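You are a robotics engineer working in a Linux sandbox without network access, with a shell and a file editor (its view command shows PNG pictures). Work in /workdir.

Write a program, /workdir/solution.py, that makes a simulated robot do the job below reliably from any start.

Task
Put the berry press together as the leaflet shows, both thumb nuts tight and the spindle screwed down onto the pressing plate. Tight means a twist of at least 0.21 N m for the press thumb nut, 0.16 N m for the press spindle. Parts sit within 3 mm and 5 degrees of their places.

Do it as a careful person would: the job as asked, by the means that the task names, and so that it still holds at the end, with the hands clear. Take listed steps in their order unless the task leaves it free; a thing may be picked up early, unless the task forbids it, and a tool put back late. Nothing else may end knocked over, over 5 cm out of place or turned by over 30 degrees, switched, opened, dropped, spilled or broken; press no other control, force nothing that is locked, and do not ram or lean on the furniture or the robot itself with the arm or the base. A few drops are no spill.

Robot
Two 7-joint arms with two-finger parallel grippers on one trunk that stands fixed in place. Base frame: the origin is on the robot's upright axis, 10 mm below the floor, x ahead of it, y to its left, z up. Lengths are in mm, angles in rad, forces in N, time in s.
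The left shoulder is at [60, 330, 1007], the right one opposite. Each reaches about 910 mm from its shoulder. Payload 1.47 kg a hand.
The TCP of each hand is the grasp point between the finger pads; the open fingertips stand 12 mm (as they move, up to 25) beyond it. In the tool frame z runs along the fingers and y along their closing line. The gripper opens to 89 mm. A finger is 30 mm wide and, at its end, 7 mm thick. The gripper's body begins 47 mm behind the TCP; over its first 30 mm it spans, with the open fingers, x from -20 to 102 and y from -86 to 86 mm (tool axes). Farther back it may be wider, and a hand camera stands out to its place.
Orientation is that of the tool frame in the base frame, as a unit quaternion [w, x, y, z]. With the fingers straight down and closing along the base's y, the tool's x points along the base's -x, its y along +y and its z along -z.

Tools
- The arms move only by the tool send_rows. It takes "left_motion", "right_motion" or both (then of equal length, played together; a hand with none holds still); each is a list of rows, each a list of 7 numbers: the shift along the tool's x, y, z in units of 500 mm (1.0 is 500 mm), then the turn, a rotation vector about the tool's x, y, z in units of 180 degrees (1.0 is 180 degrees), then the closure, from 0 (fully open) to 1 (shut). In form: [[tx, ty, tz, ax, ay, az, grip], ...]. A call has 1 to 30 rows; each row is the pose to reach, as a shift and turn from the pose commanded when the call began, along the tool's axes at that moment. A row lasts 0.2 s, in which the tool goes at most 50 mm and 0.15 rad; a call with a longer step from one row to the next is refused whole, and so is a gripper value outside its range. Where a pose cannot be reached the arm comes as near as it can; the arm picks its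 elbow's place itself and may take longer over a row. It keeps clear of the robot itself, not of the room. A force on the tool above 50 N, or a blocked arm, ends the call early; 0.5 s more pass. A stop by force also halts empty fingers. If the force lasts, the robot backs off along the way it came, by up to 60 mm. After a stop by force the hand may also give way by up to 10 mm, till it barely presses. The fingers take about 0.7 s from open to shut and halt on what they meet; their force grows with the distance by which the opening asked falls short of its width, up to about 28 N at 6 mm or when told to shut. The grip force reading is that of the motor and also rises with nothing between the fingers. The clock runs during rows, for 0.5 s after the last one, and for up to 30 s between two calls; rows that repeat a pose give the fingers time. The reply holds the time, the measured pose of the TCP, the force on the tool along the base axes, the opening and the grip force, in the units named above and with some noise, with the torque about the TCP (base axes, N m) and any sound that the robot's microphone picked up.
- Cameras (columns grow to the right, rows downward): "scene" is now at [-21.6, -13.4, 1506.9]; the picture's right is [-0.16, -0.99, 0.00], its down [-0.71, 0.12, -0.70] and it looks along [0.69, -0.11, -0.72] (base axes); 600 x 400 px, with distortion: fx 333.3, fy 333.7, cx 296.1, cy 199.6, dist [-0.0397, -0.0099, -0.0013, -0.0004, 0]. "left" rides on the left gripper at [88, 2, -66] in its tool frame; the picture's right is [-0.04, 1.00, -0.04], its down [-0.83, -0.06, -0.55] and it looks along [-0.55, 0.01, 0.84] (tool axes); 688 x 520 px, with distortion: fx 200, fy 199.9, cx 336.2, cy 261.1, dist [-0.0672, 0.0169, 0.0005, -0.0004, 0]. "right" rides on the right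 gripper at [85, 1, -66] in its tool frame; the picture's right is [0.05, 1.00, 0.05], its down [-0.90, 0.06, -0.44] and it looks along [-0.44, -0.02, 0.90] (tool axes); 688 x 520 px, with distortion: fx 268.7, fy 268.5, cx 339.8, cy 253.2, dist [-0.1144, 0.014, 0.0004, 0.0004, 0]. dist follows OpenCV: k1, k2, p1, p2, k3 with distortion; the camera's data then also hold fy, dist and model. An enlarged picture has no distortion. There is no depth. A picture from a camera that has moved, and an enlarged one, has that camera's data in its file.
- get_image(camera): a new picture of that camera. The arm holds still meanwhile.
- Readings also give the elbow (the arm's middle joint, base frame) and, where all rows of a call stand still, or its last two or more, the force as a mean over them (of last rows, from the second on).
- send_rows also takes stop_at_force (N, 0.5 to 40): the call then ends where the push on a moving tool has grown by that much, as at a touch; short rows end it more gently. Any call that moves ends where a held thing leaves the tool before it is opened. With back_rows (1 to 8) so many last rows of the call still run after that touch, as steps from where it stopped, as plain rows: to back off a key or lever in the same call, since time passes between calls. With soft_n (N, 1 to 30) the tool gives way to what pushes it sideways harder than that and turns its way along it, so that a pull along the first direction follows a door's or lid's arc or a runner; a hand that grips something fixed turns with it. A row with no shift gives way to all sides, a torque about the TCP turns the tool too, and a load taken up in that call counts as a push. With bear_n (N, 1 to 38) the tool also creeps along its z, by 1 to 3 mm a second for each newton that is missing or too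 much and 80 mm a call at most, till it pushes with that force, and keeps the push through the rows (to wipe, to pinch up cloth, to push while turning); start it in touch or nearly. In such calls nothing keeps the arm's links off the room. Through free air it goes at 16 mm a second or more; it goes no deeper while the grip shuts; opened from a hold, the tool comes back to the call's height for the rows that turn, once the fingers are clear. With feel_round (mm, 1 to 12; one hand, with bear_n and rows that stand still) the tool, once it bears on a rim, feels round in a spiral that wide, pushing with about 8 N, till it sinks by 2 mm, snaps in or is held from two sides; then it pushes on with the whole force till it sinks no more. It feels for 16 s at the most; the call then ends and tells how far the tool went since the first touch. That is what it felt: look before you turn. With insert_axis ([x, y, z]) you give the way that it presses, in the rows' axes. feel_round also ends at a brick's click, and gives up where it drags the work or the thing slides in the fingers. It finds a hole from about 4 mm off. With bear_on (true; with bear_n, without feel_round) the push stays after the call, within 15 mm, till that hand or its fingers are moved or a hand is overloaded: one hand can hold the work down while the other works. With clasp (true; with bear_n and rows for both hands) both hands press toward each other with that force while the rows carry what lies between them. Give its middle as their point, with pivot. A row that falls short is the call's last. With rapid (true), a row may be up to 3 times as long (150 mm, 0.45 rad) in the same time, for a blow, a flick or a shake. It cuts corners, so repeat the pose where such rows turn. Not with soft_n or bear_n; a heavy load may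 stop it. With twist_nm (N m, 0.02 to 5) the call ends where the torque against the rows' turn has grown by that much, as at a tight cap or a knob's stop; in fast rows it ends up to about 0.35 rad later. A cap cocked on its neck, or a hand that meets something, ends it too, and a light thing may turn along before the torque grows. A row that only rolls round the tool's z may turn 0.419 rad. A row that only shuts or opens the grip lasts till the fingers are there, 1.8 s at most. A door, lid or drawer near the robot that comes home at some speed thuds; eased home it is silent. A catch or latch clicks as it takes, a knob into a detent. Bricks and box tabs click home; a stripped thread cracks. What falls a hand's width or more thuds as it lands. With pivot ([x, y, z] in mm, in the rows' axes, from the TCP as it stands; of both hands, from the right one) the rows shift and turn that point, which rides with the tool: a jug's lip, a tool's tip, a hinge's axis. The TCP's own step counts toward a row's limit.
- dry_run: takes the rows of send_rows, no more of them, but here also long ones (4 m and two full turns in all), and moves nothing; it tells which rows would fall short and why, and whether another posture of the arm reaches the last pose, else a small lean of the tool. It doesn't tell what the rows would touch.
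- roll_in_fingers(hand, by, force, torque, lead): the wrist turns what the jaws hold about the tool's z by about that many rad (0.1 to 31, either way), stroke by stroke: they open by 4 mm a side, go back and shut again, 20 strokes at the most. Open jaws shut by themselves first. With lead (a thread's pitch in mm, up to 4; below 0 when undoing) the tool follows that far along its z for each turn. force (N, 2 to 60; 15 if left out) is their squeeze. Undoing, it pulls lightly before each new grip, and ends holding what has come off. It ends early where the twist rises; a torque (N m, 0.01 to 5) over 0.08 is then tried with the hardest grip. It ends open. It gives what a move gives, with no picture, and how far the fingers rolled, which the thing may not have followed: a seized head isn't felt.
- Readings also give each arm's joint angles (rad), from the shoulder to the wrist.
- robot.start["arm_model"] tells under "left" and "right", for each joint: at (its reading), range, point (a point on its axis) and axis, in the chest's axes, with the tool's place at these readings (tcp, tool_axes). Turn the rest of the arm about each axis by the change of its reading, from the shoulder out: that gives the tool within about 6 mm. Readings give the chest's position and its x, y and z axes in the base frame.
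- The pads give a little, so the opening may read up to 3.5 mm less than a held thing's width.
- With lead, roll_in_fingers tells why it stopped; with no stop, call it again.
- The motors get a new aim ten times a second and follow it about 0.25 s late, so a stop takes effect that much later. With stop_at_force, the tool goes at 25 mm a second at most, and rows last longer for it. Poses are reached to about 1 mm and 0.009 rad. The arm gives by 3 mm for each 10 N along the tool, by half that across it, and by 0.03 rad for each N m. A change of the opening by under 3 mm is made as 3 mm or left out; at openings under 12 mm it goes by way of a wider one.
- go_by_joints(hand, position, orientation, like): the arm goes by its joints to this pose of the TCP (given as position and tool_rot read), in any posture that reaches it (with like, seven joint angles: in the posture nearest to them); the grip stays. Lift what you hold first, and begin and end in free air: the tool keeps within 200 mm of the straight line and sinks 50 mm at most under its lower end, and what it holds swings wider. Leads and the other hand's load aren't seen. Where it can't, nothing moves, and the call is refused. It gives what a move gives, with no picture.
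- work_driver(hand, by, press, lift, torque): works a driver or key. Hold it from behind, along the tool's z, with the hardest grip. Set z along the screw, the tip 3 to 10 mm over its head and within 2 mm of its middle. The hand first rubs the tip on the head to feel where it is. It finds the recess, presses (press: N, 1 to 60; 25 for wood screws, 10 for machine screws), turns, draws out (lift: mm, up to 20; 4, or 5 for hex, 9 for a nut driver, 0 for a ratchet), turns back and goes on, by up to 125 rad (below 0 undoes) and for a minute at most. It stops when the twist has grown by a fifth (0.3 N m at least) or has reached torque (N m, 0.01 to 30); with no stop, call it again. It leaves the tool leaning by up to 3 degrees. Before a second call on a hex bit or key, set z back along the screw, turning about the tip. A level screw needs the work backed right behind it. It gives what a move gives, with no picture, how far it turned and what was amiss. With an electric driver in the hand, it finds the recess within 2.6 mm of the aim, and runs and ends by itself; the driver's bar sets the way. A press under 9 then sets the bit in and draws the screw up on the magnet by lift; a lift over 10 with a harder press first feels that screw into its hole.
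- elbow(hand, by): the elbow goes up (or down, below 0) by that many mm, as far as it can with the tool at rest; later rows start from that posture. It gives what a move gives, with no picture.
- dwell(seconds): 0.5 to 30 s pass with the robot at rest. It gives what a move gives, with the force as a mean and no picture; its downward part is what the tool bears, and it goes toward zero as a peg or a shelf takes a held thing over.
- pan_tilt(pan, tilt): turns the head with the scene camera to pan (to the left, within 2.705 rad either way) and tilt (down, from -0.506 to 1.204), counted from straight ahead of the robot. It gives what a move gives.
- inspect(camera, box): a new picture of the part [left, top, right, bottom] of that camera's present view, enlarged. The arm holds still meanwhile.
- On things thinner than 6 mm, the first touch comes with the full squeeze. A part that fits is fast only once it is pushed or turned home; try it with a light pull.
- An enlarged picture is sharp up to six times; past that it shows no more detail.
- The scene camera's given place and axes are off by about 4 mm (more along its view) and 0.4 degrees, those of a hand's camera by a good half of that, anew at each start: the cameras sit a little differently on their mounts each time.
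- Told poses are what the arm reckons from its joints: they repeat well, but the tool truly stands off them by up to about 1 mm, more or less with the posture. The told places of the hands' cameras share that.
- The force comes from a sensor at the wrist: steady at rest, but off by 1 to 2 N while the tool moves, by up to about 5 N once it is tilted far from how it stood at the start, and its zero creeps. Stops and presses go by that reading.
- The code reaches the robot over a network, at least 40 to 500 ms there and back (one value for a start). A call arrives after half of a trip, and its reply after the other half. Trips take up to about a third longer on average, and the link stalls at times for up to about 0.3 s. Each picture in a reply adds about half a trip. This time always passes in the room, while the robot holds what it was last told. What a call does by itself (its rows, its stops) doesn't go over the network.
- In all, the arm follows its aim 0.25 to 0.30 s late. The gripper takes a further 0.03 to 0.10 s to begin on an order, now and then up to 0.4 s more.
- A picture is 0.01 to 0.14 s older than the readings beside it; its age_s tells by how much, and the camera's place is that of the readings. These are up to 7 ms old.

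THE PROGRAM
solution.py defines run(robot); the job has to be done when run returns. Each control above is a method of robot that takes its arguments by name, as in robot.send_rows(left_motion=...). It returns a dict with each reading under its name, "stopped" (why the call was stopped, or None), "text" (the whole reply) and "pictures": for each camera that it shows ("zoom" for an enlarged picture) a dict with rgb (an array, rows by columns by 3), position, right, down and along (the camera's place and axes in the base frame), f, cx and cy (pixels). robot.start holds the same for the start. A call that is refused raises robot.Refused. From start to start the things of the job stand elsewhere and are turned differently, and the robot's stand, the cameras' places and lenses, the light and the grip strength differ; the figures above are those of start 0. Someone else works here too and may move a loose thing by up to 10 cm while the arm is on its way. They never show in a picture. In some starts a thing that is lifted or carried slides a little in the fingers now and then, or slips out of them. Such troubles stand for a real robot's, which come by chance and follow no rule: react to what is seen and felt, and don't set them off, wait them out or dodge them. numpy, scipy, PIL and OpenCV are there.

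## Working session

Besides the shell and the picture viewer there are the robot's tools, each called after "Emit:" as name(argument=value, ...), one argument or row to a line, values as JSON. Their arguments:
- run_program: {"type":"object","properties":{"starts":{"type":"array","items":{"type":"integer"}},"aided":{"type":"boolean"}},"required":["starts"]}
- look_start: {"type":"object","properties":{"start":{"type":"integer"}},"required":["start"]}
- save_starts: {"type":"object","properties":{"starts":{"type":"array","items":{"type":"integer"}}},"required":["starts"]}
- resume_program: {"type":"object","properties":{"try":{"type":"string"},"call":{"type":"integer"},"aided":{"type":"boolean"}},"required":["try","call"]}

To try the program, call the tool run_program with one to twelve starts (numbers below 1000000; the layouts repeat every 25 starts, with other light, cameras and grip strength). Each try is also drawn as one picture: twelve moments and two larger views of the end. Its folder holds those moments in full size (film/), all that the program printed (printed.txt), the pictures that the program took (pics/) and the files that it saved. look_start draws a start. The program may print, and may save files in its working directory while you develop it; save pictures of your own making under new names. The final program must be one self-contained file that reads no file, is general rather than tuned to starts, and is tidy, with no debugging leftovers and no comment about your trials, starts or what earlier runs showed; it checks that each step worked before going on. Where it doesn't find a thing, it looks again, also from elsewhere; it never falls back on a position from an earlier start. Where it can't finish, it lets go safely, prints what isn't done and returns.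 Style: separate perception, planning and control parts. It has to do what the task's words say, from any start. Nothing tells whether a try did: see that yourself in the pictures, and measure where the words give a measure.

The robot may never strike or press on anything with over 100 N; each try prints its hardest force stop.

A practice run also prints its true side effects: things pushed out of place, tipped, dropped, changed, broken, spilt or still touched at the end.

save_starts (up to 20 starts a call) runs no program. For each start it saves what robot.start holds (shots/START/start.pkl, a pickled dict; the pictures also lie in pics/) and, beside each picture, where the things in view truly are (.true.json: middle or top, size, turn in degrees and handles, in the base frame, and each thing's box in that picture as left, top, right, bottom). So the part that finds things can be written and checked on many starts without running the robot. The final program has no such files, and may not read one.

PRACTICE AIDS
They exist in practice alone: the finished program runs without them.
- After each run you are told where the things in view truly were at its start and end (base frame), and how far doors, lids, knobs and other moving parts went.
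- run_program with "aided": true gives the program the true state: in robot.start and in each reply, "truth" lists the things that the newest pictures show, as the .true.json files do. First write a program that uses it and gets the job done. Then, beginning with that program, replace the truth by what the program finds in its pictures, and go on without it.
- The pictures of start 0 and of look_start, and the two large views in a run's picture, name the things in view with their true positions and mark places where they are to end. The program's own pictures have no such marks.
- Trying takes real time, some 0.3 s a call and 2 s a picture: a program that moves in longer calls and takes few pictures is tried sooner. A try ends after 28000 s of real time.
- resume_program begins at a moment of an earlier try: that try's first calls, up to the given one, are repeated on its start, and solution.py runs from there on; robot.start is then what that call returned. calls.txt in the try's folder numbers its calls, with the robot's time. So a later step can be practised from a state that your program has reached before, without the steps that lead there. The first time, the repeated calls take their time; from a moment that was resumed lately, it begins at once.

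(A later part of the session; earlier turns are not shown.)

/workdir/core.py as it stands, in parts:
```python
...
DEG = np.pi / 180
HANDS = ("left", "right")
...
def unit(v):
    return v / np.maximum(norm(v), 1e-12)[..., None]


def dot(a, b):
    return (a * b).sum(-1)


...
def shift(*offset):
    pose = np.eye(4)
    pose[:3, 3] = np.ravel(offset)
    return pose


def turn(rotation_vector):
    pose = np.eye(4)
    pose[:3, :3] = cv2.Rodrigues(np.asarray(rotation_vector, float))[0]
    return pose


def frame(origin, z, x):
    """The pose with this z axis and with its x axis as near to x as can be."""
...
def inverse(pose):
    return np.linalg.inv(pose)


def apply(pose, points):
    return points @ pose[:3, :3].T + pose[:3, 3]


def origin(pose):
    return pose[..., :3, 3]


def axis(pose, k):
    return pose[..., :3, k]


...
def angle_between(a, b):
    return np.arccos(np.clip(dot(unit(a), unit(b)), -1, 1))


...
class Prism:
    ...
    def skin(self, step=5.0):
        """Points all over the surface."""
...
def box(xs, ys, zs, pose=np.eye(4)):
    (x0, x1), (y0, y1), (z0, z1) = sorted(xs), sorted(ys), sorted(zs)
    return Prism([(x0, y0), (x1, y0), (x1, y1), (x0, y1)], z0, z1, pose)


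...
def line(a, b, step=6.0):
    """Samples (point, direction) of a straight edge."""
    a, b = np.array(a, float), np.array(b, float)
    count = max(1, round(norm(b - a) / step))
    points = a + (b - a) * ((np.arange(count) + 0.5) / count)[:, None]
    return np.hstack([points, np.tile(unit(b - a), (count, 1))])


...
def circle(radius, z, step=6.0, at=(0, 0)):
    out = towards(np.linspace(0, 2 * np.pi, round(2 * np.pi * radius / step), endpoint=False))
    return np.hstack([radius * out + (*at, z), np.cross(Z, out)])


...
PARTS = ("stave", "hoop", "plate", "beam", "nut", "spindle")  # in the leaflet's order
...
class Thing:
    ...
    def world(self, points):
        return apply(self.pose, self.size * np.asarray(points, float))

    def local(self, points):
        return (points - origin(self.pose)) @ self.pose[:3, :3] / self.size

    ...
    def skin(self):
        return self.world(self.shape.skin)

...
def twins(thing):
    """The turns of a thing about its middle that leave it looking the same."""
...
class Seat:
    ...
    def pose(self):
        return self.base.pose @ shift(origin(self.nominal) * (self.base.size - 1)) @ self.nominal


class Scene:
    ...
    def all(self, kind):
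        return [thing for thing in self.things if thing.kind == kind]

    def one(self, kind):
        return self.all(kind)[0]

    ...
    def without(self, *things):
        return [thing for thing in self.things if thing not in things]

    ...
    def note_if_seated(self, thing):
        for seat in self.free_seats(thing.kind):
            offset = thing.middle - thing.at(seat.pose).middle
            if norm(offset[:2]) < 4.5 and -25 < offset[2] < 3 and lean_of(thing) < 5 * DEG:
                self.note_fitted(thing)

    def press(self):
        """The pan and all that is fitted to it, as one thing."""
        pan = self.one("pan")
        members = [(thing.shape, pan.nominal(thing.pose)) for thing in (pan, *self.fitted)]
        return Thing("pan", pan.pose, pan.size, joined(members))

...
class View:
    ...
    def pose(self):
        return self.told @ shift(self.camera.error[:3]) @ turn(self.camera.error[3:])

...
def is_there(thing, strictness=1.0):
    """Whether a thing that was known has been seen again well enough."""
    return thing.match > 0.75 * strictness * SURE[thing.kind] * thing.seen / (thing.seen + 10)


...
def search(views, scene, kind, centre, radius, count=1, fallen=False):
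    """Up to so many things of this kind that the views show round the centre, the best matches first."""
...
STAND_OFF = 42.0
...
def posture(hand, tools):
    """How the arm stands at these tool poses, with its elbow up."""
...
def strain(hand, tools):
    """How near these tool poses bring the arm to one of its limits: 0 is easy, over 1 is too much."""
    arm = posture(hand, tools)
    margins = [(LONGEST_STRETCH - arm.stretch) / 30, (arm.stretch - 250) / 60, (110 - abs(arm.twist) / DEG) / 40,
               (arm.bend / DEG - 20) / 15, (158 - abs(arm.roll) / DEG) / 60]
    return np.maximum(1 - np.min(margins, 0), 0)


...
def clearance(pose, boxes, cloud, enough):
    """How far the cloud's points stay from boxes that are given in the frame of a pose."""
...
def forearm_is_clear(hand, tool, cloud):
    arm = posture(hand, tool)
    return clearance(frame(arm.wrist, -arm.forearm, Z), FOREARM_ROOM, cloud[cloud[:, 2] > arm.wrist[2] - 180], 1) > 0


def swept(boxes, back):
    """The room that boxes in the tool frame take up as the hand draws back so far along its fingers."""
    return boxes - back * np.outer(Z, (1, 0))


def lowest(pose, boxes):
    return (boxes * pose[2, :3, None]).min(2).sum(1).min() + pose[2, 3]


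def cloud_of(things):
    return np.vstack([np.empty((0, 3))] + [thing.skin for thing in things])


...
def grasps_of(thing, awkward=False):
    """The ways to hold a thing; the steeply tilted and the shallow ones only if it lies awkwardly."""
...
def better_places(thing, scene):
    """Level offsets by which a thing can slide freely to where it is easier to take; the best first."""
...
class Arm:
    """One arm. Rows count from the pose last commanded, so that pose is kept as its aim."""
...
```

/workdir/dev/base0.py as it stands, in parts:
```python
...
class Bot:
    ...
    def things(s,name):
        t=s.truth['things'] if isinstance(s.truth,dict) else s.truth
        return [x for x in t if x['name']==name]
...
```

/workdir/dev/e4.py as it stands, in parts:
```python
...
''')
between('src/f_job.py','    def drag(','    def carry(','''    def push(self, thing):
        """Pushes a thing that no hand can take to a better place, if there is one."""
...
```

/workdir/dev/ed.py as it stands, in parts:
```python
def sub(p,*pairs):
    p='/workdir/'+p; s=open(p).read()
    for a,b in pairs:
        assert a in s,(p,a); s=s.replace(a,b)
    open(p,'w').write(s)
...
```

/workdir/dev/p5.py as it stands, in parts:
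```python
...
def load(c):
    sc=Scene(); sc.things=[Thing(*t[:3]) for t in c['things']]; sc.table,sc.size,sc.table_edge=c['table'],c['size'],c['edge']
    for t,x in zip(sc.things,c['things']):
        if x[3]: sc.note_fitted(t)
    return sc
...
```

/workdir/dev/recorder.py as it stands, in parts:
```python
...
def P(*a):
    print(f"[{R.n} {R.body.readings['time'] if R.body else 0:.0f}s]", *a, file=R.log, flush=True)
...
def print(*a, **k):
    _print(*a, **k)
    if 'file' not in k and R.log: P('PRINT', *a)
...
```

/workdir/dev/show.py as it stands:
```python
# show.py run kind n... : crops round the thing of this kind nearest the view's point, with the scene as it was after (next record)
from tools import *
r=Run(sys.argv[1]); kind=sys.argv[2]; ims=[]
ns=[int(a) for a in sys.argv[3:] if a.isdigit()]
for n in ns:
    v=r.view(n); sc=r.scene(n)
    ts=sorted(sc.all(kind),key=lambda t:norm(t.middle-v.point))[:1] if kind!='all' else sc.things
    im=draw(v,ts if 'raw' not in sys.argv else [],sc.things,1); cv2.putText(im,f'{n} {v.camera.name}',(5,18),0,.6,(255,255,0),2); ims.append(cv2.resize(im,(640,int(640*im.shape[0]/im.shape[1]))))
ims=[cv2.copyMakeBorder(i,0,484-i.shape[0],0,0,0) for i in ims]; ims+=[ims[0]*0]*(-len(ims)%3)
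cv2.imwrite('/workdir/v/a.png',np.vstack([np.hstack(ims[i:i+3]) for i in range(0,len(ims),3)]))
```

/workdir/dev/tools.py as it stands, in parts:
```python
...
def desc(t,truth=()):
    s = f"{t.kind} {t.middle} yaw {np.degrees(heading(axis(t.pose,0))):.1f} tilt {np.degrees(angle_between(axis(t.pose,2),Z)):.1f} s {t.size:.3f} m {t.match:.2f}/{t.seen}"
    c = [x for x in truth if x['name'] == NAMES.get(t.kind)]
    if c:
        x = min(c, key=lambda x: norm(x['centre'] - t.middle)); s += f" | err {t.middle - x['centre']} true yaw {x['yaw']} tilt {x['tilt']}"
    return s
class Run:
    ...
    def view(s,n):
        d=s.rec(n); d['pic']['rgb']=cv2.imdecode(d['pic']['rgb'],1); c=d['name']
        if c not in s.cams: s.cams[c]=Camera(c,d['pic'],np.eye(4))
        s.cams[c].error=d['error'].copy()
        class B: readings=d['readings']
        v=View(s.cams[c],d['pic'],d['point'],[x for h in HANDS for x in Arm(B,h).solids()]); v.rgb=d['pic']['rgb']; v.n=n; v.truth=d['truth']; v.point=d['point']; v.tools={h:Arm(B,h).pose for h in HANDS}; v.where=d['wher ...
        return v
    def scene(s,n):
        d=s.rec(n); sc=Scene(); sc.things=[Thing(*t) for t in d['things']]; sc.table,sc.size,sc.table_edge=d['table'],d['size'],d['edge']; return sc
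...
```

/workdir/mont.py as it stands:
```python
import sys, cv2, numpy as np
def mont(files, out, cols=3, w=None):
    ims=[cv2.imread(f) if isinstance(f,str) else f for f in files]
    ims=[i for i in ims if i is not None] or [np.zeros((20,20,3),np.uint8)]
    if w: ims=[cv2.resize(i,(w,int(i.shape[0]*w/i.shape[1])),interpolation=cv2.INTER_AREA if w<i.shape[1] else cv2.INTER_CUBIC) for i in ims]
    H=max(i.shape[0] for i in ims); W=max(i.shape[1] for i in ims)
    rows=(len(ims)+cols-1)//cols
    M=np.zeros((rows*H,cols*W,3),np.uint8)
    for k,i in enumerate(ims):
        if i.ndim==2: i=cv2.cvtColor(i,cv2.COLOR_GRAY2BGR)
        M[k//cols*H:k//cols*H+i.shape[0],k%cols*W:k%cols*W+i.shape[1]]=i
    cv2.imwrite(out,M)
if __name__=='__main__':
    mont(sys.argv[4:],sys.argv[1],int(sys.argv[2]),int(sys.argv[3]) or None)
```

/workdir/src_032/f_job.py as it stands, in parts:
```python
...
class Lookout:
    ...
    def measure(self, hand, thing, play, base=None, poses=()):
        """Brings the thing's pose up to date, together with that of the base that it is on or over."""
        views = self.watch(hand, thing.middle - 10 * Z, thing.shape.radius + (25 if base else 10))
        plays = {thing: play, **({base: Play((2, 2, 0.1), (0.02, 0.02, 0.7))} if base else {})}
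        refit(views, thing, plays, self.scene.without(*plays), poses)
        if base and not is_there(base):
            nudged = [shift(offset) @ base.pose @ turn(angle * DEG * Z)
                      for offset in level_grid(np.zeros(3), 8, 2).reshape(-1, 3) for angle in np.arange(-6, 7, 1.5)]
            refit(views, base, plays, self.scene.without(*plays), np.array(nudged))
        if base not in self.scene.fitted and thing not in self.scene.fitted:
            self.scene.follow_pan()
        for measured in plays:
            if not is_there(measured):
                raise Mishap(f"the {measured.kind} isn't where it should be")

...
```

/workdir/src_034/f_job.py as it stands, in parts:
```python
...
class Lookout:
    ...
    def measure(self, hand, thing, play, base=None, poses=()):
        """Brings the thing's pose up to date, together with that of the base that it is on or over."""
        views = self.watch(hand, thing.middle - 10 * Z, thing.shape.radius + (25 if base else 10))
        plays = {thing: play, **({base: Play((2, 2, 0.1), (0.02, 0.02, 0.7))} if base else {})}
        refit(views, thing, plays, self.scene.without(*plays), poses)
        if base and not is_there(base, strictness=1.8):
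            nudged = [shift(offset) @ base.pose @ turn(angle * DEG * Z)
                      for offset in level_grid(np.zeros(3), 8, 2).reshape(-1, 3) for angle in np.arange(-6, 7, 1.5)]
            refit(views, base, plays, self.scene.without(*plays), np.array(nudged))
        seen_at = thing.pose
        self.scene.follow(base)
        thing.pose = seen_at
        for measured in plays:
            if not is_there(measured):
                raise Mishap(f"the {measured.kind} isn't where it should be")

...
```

```bash
cd /workdir; grep -E "plan_(move|push).*NONE|plan_push" runs/034_start211/log.txt | tail -4 | cut -c1-200; grep "look " runs/034_start211/log.txt | tail -5 | cut -c1-80; n=$(grep -n "is stuck" runs/034_start212/log.txt | head -1 | cut -d: -f1); sed -n "$((n-14)),$((n))p" runs/034_start212/log.txt | grep -v "look "| cut -c1-220; echo; n=$(grep -n "PRINT the right arm was" runs/034_start216/log.txt | head -1 | cut -d: -f1); sed -n "$((n-30)),$((n))p" runs/034_start216/log.txt | grep -v "look "| cut -c1-190
```

```text
[338 805s] plan_move 16.6s stave [ 733.4 -129.7  744. ] yaw -92.2 tilt 92.1 s 0.950 m 0.70/368 NONE
[338 805s] plan_push 13.3s stave [ 733.4 -129.7  744. ] yaw -92.2 tilt 92.1 s 0.950 m 0.70/368 NONE
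[347 854s] plan_move 14.9s stave [ 733.5 -129.6  744.6] yaw -92.1 tilt 89.9 s 0.950 m 0.70/379 NONE
[347 854s] plan_push 12.0s stave [ 733.5 -129.6  744.6] yaw -92.1 tilt 89.9 s 0.950 m 0.70/379 NONE
[340 840s]    look right [ 733.4 -129.7  760.7] 175 assemble>act>next_move>find>
[342 843s]    look right [ 733.4 -129.7  760.7] 175 assemble>act>next_move>find>
[344 846s]    look right [ 733.4 -129.7  760.7] 175 assemble>act>next_move>find>
[347 854s]    look scene [ 733.4 -129.7  760.7] 175 assemble>act>next_move>find
[354 894s]    look scene [ 570.4 -229.8  850.8] 160 
[462 1063s]     send_rows right 20  [566.6, -235.2, 1043.2] F [0.4, 0.1, -0.1] gap 62.4 j567 [0.023, 1.316, 0.178]   
[463 1064s]     send_rows right 2  [584.1, -202.5, 1040.0] F [0.6, -0.4, -0.4] gap 62.4 j567 [-0.04, 1.365, 0.075]   
[466 1064s] refit 0.0s [464, 465, 466]
        spindle [ 585.2 -203.   951.8] yaw 44.2 tilt 0.3 s 0.941 m 0.71/406
[467 1066s]     send_rows right 2 {'stop_at_force': 8} [584.8, -202.6, 1039.5] F [0.3, 0.0, -0.2] gap 62.4 j567 [-0.028, 1.372, 0.077]   
[468 1068s]     send_rows right 2 {'stop_at_force': 8} [585.9, -203.7, 1040.8] F [0.7, -0.1, -0.4] gap 62.4 j567 [-0.03, 1.363, 0.075]   
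[469 1070s]     send_rows right 9 {'stop_at_force': 5} [585.3, -203.0, 996.7] F [0.6, 0.2, -0.4] gap 62.4 j567 [-0.04, 1.25, 0.084]   
[470 1072s]     send_rows right 2  [585.3, -203.1, 997.1] F [0.6, 0.0, -0.4] gap 44.4 j567 [-0.04, 1.25, 0.084]   
[471 1073s]     send_rows right 7 {'stop_at_force': 10} [585.3, -203.2, 996.7] F [1.0, 0.5, -0.2] gap 44.4 j567 [-0.04, 1.25, 0.084]  stopped in row 3 (right hand): the force on the tool changed by as much as was asked; 
[472 1074s]     send_rows right 2  [585.6, -203.1, 997.2] F [0.5, 0.2, -0.5] gap 62.1 j567 [-0.04, 1.251, 0.084]   
[473 1076s]     send_rows right 5  [585.8, -202.4, 1039.1] F [0.3, 0.3, -0.4] gap 62.1 j567 [-0.038, 1.368, 0.082]   
[473 1076s] PRINT the spindle is stuck; looking again

[291 525s]     send_rows right 2  [568.5, 38.1, 1130.2] F [0.4, -0.2, 0.5] gap 52.6 j567 [-1.304, 1.326, -1.497]   
[292 529s]     send_rows right 20  [491.6, -206.1, 1106.3] F [0.3, 0.1, 0.7] gap 52.6 j567 [-0.972, 1.201, 0.339]   
[293 534s]     send_rows right 20  [415.1, -451.4, 1082.5] F [0.3, 0.2, 0.8] gap 52.6 j567 [-0.421, 1.393, 1.674]   
[294 535s]     send_rows right 4  [400.3, -500.5, 1077.8] F [0.3, 0.0, 1.0] gap 52.6 j567 [-0.312, 1.468, 1.913]   
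[295 538s]     go_by_joints right 0 {'position': [400.0, -500.0, 1130.0], 'orientation': [0.2027861512992429, -0.5291188511819293, 0.8133308292161184, 0.13192414643186856], 'like': [-0.46364
[296 542s]     go_by_joints right 0 {'position': [568.3700762146683, 38.39055334175347, 1130.0], 'orientation': [0.36018823731953675, 0.14607834677300444, 0.9202942412409039, 0.0445427866162
[297 546s]     send_rows right 13  [567.9, 39.4, 811.8] F [0.6, -0.4, 0.3] gap 52.6 j567 [-1.7, 0.841, -0.88]   
[300 546s] refit 0.0s [298, 299, 300]
        stave [619.3  36.3 756.1] yaw -103.6 tilt 86.4 s 0.982 m 0.79/193
[301 547s]     send_rows right 2 {'stop_at_force': 8} [569.6, 36.9, 813.5] F [0.4, -0.3, 0.7] gap 52.6 j567 [-1.702, 0.829, -0.89]   
[302 548s]     send_rows right 2 {'stop_at_force': 8} [568.5, 37.3, 812.3] F [0.5, -0.3, 0.5] gap 52.6 j567 [-1.703, 0.829, -0.885]   
[303 550s]     send_rows right 9 {'stop_at_force': 5} [598.3, 36.7, 781.8] F [0.3, -0.3, 0.8] gap 52.6 j567 [-1.78, 0.827, -0.894]   
[304 552s]     send_rows right 2  [598.4, 36.4, 781.7] F [0.5, -0.3, 0.6] gap 39.4 j567 [-1.791, 0.829, -0.883]   
[305 554s]     send_rows right 7 {'stop_at_force': 10} [596.3, 37.3, 808.2] F [-2.1, 0.6, -5.7] gap 39.4 j567 [-1.714, 0.817, -0.939]   
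[305 554s]       off aim [-2.   1.1 -3.3] [0.3 0.5 0.1]
[306 559s]     send_rows right 20  [580.7, 78.3, 1016.4] F [0.6, -0.3, 0.5] gap 39.4 j567 [-1.192, 0.857, 0.216]   
[307 562s]     send_rows right 15  [566.3, 111.2, 876.2] F [0.2, -0.3, 0.7] gap 39.4 j567 [-1.531, 0.752, 1.792]   
[308 564s]     send_rows right 4 {'stop_at_force': 6} [566.4, 111.5, 859.7] F [0.3, -0.3, 0.3] gap 39.4 j567 [-1.569, 0.749, 1.827]   
[311 564s] refit 0.5s [309, 310, 311]
        stave [584.4 113.4 841.7] yaw 95.7 tilt 19.6 s 0.982 m 0.36/146
        rack [682.3 194.5 766.7] yaw 5.3 tilt 0.0 s 0.982 m 0.72/418
[312 569s]     send_rows right 20  [586.0, 65.7, 1019.3] F [0.5, -0.3, 0.8] gap 39.4 j567 [-1.206, 0.878, -0.281]   
[313 573s]     send_rows right 16  [598.4, 37.8, 831.3] F [0.5, -0.4, 0.2] gap 39.4 j567 [-1.674, 0.827, -0.976]   
[314 574s]     send_rows right 6 {'stop_at_force': 8} [598.1, 37.8, 825.4] F [0.0, 0.0, -0.3] gap 39.4 j567 [-1.691, 0.829, -0.956]  stopped in row 4 (right hand): the force on the tool chan
[314 574s] PRINT the right arm was stopped: stopped in row 4 (right hand): the force on the tool changed by as much as was asked; the commanded pose now lies on the row's line, as far along 
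```

```bash
cd /workdir/dev; python3 show.py 034_start211 all raw $(grep "look " ../runs/034_start211/log.txt | tail -4 | head -3 | sed 's/^\[\([0-9]*\).*/\1/')
```

```text
(no output)
```

View /workdir/v/a.png

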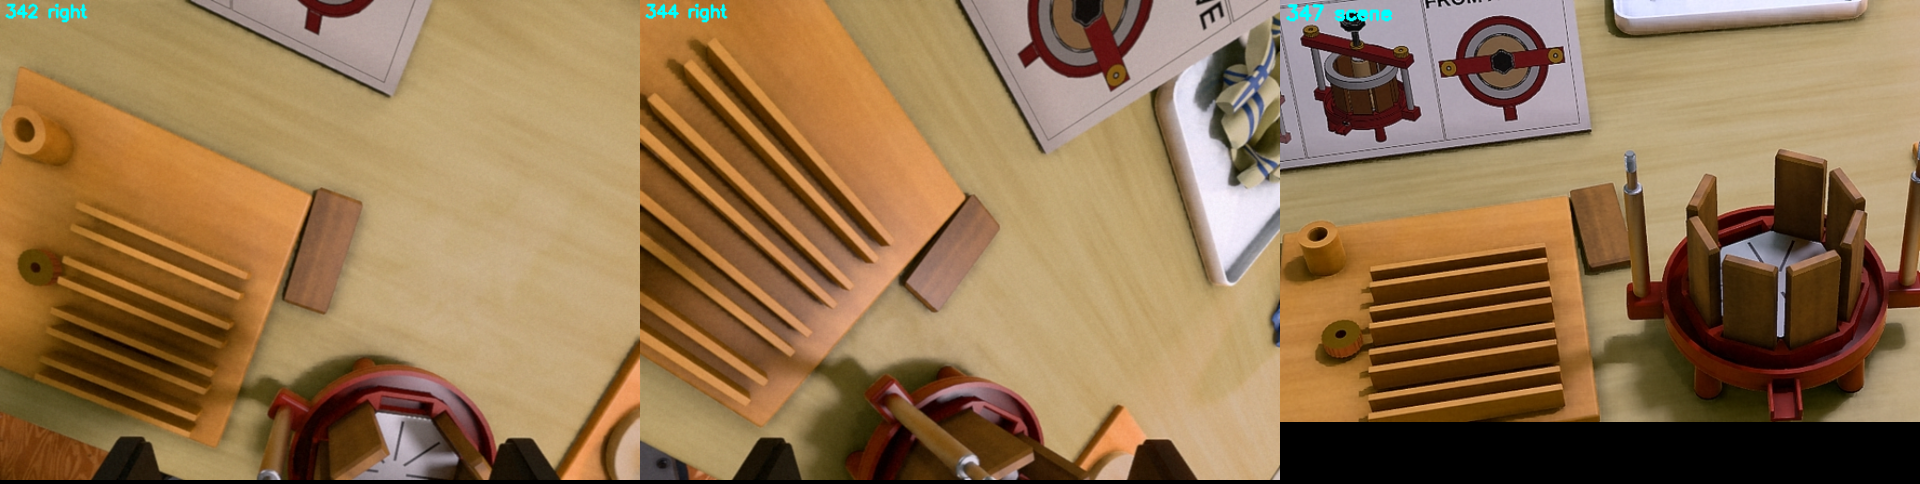

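```bash
cd /workdir; n=$(grep -n "is stuck" runs/034_start212/log.txt | head -1 | cut -d: -f1); sed -n "$((n-44)),$((n-14))p" runs/034_start212/log.txt | grep -v "look "| cut -c1-150; cd dev; cat > t12.py <<'E'
from tools import *
r=Run('034_start211'); sc=r.scene(347)
for k in PARTS:
    for t in sc.all(k): sc.note_if_seated(t)
vs=[r.view(n) for n in (340,342,344,347)]
t=search(vs,sc,'stave',vs[0].point,160,1,True)[0]; print(desc(t), t.skin[:,2].min()-sc.table, sc.one('rack').local(t.world([(20,0,0),(-20,0,0),(20,0,100),(-20,0,100)])))
sc.things.append(t); pickle.dump(([(x.kind,x.pose,x.size) for x in sc.things],sc.table,sc.size,sc.table_edge),open('c211.pkl','wb'))
cloud=cloud_of(sc.without(t)); floor=t.skin[:,2].min()
for g in grasps_of(t,True):
  for h in HANDS:
    T=t.pose@twins(t)@g.pose; p=posture(h,T); s=np.maximum(strain(h,T),strain(h,shift(30*Z)@T))
    for k in range(4):
      if s[k]<1.3 and lowest(T[k],g.boxes)>floor-2:
        print(h,g.tilt,round(g.width),origin(T[k]),f'strain {s[k]:.2f} lean {angle_between(axis(T[k],2),-Z)/DEG:.0f} low {lowest(T[k],g.boxes)-floor:.1f} room {clearance(T[k],swept(g.boxes,STAND_OFF),cloud,12):.1f} pan {clearance(T[k],swept(g.boxes,STAND_OFF),sc.press().skin,12):.1f}',forearm_is_clear(h,T[k],cloud))
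print(better_places(t,sc))
E
python3 t12.py
```

```text
[445 1027s]       off aim [-0.   0.2 -3.8] [0.2 0.2 0.3]
[446 1029s]     send_rows left 4 {'stop_at_force': 4} [576.8, -201.5, 1010.9] F [0.5, 0.1, -2.8] gap 44.4 j567 [-0.66, 0.543, 1.267]   
[446 1029s]       off aim [ 0.7  0.1 -4.2] [0.2 0.3 0.3]
[449 1029s] refit 0.5s [447, 448, 449]
        spindle [ 586.  -202.6  969.9] yaw 47.6 tilt 1.8 s 0.941 m 0.50/138
        beam [ 584.5 -202.2  906.8] yaw -20.3 tilt 0.3 s 0.941 m 0.66/161
[449 1029s] refit 0.4s [447, 448, 449]
        spindle [ 585.5 -202.6  970.4] yaw 47.7 tilt 2.5 s 0.941 m 0.47/137
        beam [ 587.3 -194.9  906.8] yaw -20.3 tilt 0.3 s 0.941 m 0.70/158
[450 1032s]     send_rows left 3 {'stop_at_force': 8} [576.3, -193.2, 1007.3] F [0.5, -0.1, -2.9] gap 44.4 j567 [-0.703, 0.473, 1.318]   
[450 1032s]       off aim [-0.2  0.5 -3.8] [0.5 0.6 0. ]
[451 1033s]     send_rows left 2 {'stop_at_force': 8} [577.8, -193.6, 1007.4] F [0.2, 0.0, -3.1] gap 44.4 j567 [-0.709, 0.469, 1.339]   
[451 1033s]       off aim [ 0.3  0.4 -3.3] [0.3 0.5 0.2]
[452 1034s]     send_rows left 7 {'stop_at_force': 4} [578.1, -193.4, 1003.6] F [0.4, -0.1, -2.0] gap 44.4 j567 [-0.714, 0.463, 1.347]  stopped in row
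[453 1047s]     send_rows left 3 {'bear_n': 4, 'feel_round': 2.5, 'insert_axis': [-0.8053580601767364, -0.00019988286863902027, 0.592788625865243]} [5
[454 1048s]     send_rows left 2  [573.9, -201.7, 993.0] F [0.4, 0.1, -2.1] gap 62.4 j567 [-0.723, 0.417, 1.335]   
[455 1050s]     send_rows left 5  [540.9, -194.6, 1017.9] F [0.5, 0.0, -2.1] gap 62.4 j567 [-0.78, 0.469, 1.374]   
[458 1050s] refit 0.5s [456, 457, 458]
        spindle [ 583.7 -202.6  953.1] yaw 44.6 tilt 0.2 s 0.941 m 0.67/229
        beam [ 586.3 -197.4  906.8] yaw -20.4 tilt 0.3 s 0.941 m 0.73/197
[458 1050s] plan_move 0.1s spindle [ 583.7 -202.6  953.1] yaw 44.6 tilt 0.2 s 0.941 m 0.67/229 -> right tilt 0 w 45 goal [ 586.3 -197.4  908. ] on bea
[459 1056s]     send_rows left 20  [423.0, 383.8, 1066.7] F [0.0, -0.5, -0.9] gap 62.4 j567 [-0.419, 1.265, 1.744]   
[460 1057s]     send_rows left 4  [400.3, 499.7, 1076.7] F [0.0, -0.5, -0.9] gap 62.4 j567 [-0.325, 1.56, 1.791]   
[461 1058s]     send_rows left 2  [400.4, 499.8, 1076.5] F [-0.1, -0.4, -0.6] gap 88.7 j567 [-0.325, 1.56, 1.791]   
[462 1063s]     send_rows right 20  [566.6, -235.2, 1043.2] F [0.4, 0.1, -0.1] gap 62.4 j567 [0.023, 1.316, 0.178]   
stave [ 733.5 -129.9  745.3] yaw 87.9 tilt 92.8 s 0.950 m 0.68/402 -2.7431385166401014 [[ 134.4 -106.4    6.8]
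 [ 137.4 -146.3    7.7]
 [ 234.   -99.2    2. ]
 [ 237.  -139.     2.9]]
right -89 38 [ 734.5 -129.4  766.3] strain 1.17 lean 2 low 3.2 room 0.0 pan 12.0 False
right -70 38 [ 726.  -129.   770.1] strain 0.20 lean 17 low 4.1 room 0.0 pan 9.3 False
left -58 38 [ 720.1 -128.8  771. ] strain 1.09 lean 29 low 4.1 room 0.0 pan 0.0 False
right -58 38 [ 720.1 -128.8  771. ] strain 1.27 lean 29 low 4.1 room 0.0 pan 0.0 False
left -45 38 [ 713.7 -128.6  770.6] strain 0.50 lean 42 low 4.1 room 0.0 pan 0.0 False
left 45 38 [ 713.7 -128.6  770.6] strain 0.50 lean 42 low 4.1 room 0.0 pan 0.0 False
left 58 38 [ 720.1 -128.8  771. ] strain 1.09 lean 29 low 4.1 room 0.0 pan 0.0 False
right 58 38 [ 720.1 -128.8  771. ] strain 1.27 lean 29 low 4.1 room 0.0 pan 0.0 False
right 70 38 [ 726.  -129.   770.1] strain 0.88 lean 17 low 4.1 room 0.0 pan 0.0 False
right 89 38 [ 734.5 -129.4  766.3] strain 1.17 lean 2 low 3.2 room 0.0 pan 12.0 False
right -89 38 [ 705.  -128.3  767.7] strain 1.04 lean 4 low 4.2 room 0.0 pan 0.0 False
right -70 38 [ 755.5 -130.2  768.7] strain 0.00 lean 17 low 2.7 room 0.0 pan 12.0 False
right 70 38 [ 755.5 -130.2  768.7] strain 0.92 lean 17 low 2.7 room 0.0 pan 0.0 False
right 89 38 [ 705.  -128.3  767.7] strain 0.52 lean 4 low 4.2 room 0.0 pan 12.0 False
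right -89 38 [ 680.5 -127.4  768.9] strain 1.03 lean 4 low 5.3 room 0.0 pan 0.0 False
right -70 38 [ 779.9 -131.1  767.5] strain 0.13 lean 17 low 1.5 room 0.0 pan 12.0 False
right 70 38 [ 779.9 -131.1  767.5] strain 0.95 lean 17 low 1.5 room 0.0 pan 12.0 False
right 89 38 [ 680.5 -127.4  768.9] strain 0.00 lean 4 low 5.3 room 0.0 pan 12.0 False
[[-169.    18.7    0. ]
 [ -14.3 -129.2    0. ]
 [  19.6 -128.5    0. ]
 [ -18.7 -169.     0. ]
 [ -47.3 -121.1    0. ]
 [  25.6 -168.1    0. ]
 [  52.2 -119.1    0. ]
 [ -61.8 -158.4    0. ]
 [ 106.2 -132.7    0. ]
 [  68.3 -155.7    0. ]]
```

```bash
cd /workdir/dev && python3 - <<'E'
from ed import *
sub('src/f_job.py',("if base and not is_there(base, strictness=1.8):","if base and not is_there(base):"))
E
cd ..; grep -hE "blocked|held back|arm (touch|met)|link" runs/02[3-9]_*/log.txt | cut -c1-330 | head; grep -c "" runs/027_start84/log.txt; grep -n "PRINT" runs/027_start84/log.txt | cut -c1-200; ls runs/034_start211/film; ls dev; grep -l -i "forearm\|wrist" dev/*.py
```

```text
[506 1014s]     send_rows right 4  [667.1, 105.8, 823.5] F [0.4, -0.9, -0.8] gap 57.3 j567 [0.627, 0.979, -1.644]  stopped in row 2 (right hand): the arm was blocked; the commanded pose is now the measured one ['the right forearm leant on something, up to 28 N', 'stops so far: 1']
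2060
263:[146 313s] PRINT lay mishap the stave slipped out of the left hand
824:[482 910s] PRINT laid nut 170
888:[527 985s] PRINT laid nut 80
958:[577 1098s] PRINT the left arm was stopped: it has no clear way; looking again
1075:[632 1226s] PRINT the fingers met something on their way to the nut; looking again
1148:[657 1297s] PRINT the right arm was stopped: it has no clear way; looking again
1226:[686 1368s] PRINT the fingers met something on their way to the nut; looking again
1296:[711 1437s] PRINT the left arm was stopped: it has no clear way; looking again
1369:[737 1516s] PRINT the right arm was stopped: it has no clear way; looking again
1447:[771 1607s] PRINT the fingers met something on their way to the nut; looking again
1529:[805 1695s] PRINT the fingers met something on their way to the nut; looking again
1612:[834 1770s] PRINT the fingers met something on their way to the nut; looking again
1696:[867 1856s] PRINT the nut slipped out of the left hand; looking again
2047:[997 2304s] PRINT Stopping: no hand can bring the nut to its place
2057:[1003 2342s] PRINT Not done: 1 x nut not in place
2060:[1004 2342s] PRINT real 3159s cpu 583s
00_0s.png
01_32s.png
02_71s.png
03_103s.png
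04_154s.png
05_197s.png
06_281s.png
07_351s.png
08_491s.png
09_619s.png
10_840s.png
11_894s.png
P0.pkl
armtest.py
base0.py
c211.pkl
cases24.pkl
cases27.pkl
e1.py
e2.py
e3.py
e4.py
ed.py
lg.sh
m1.py
m2.py
m3.py
m4.py
m5.py
m6.py
m7.py
m8.py
meas.py
mkcases.py
moved.py
p1.py
p2.py
p3.py
p4.py
p5.py
p6.py
p7.py
q1.py
q2.py
q3.py
q4.py
q5.py
q6.py
recorder.py
show.py
st.py
stat1.py
t1.py
t10.py
t11.py
t12.py
t2.py
t3.py
t4.py
t5.py
t6.py
t7.py
t8.py
t9.py
tools.py
x_drag.py
x_drop.py
x_faces.py
x_flip.py
x_nut.py
x_small.py
x_survey.py
dev/armtest.py
dev/base0.py
dev/e1.py
dev/e2.py
dev/e3.py
dev/e4.py
dev/recorder.py
dev/t1.py
dev/t10.py
dev/t12.py
dev/t4.py
dev/x_nut.py
```

View /workdir/runs/034_start211/film.png

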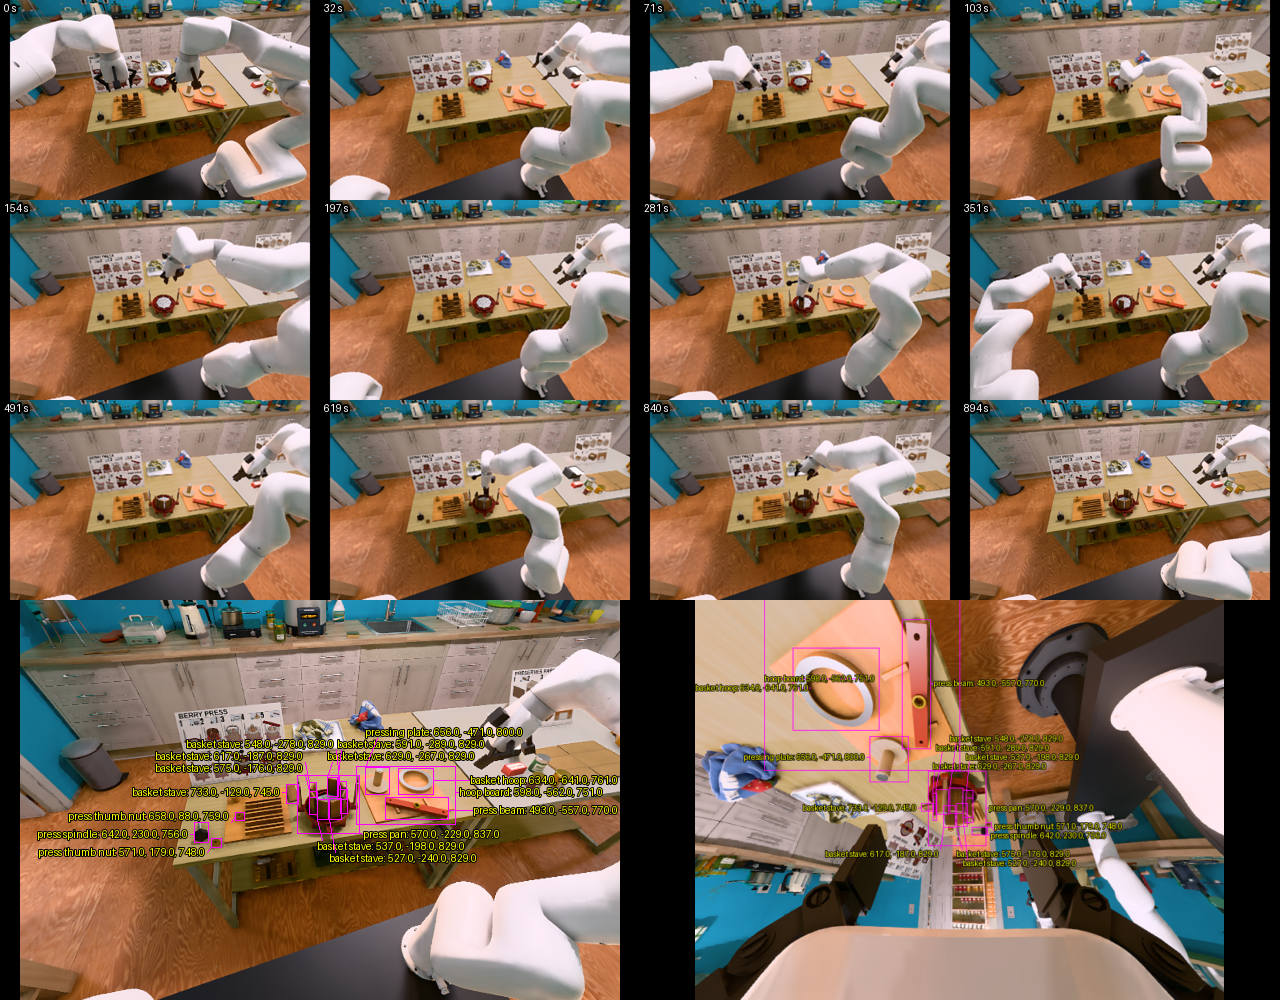

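```bash
cd /workdir/dev; grep -lE "forearm leant" ../runs/0*/log.txt; cat > t13.py <<'E'
from tools import *
def fk(d,h,q=None):
    m=d['arm_model'][h]; q=np.array(d[h+'_joint angles']) if q is None else q
    T=shift(d['chest position']); out=[]
    for j,a in zip(m['joints'],q):
        p,ax=np.array(j['point'],float),np.array(j['axis'],float); out.append((apply(T,p),T[:3,:3]@ax))
        T=T@shift(p)@turn(ax*(a-j['at']))@shift(-p)
    return out
if __name__=='__main__':
  ims=[]
  for s in map(int,sys.argv[1:]):
    d=pickle.load(open(f'../shots/{s}/start.pkl','rb')); pic=d['pictures']['scene']; k=3
    im=cv2.resize(pic['rgb'][...,::-1],None,fx=k,fy=k,interpolation=cv2.INTER_CUBIC)
    C=inverse(frame(pic['position'],pic['along'],pic['right'])); K=np.array([[pic['f'],0,pic['cx']],[0,pic['f'],pic['cy']],[0,0,1]])
    pr=lambda P:cv2.projectPoints(apply(C,P),np.zeros(3),np.zeros(3),K,np.array(pic['dist'],float))[0][:,0]*k
    for h in HANDS:
        J=fk(d,h); (p5,a5),(p6,a6)=J[4],J[5]; w=p5+a5*dot(p6-p5,a5)
        class B: readings=d
        T=Arm(B,h).pose; P=posture(h,T); f=a5*np.sign(dot(a5,P.forearm))
        print(s,h,w-P.wrist,np.round(f-P.forearm,2)*100,dot(a6,unit(np.cross(f,axis(T,2)))))
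        F=frame(w,-f,np.cross(f,axis(T,2)))
        for b in (((-105,105),(-45,45),(-45,260)),):
            c=box(*b,F).corners; u=pr(c).astype(int)
            for i in range(4):
                for a,bb in((i,(i+1)%4),(i+4,(i+1)%4+4),(i,i+4)): cv2.line(im,tuple(u[a]),tuple(u[bb]),(0,0,255),1)
        for x in range(-100,101,25): cv2.circle(im,tuple(pr(apply(F,np.array([[x,0,0.]])))[0].astype(int)),3,(255,0,0) if x>0 else (0,160,0),-1)
    ims.append(im[:600])
  cv2.imwrite('../v/a.png',np.vstack(ims))
E
python3 -c "
import pickle;d=pickle.load(open('../shots/0/start.pkl','rb'));print(d['arm_model'].keys(), str(d['arm_model']['left'])[:300])"; python3 t13.py 0 3 11
```

```text
../runs/027_start83/log.txt
dict_keys(['left', 'right']) {'at': [-0.46583, 0.13579, -0.25796, 1.56015, 0.03176, 1.44775, 2.41449], 'range': [[-3.05433, 3.05433], [-2.02458, 2.05949], [-3.05433, 3.05433], [-0.05236, 3.15905], [-3.05433, 3.05433], [-1.65806, 3.10669], [-3.05433, 3.05433]], 'point': [[60.0, 330.0, 0.0], [60.0, 330.0, 0.0], [95.4, 347.8, 290.Traceback (most recent call last):
  File "/workdir/dev/t13.py", line 17, in <module>
    J=fk(d,h); (p5,a5),(p6,a6)=J[4],J[5]; w=p5+a5*dot(p6-p5,a5)
  File "/workdir/dev/t13.py", line 5, in fk
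    for j,a in zip(m['joints'],q):
                   ~^^^^^^^^^^
KeyError: 'joints'
```

View /workdir/v/a.png

```text
The path /workdir/v/a.png does not exist. Please provide a valid path.
```

```bash
cd /workdir/dev; sed -i "s/for j,a in zip(m\['joints'\],q):/for j,a in zip([dict(point=p,axis=x,at=t) for p,x,t in zip(m['point'],m['axis'],m['at'])],q):/" t13.py; python3 t13.py 0 3 11
```

```text
0 left [ 1.4 -1.2 -0.1] [-2.  2.  0.] 0.999964038945436
0 right [  8.5 -11.   -0.2] [-11.  15.   2.] 0.9999693172850512
3 left [ 3.7  4.7 -0.2] [-5. -7.  0.] 1.000059153680378
3 right [  9.6 -29.9  -0. ] [-10.  39.  11.] 0.9999777937075636
11 left [ 1.7  1.2 -0.3] [-1. -2. -0.] 1.0000341024668258
11 right [ 15.8 -38.2  -0.3] [-18.  50.  20.] 1.0000597817303347
```

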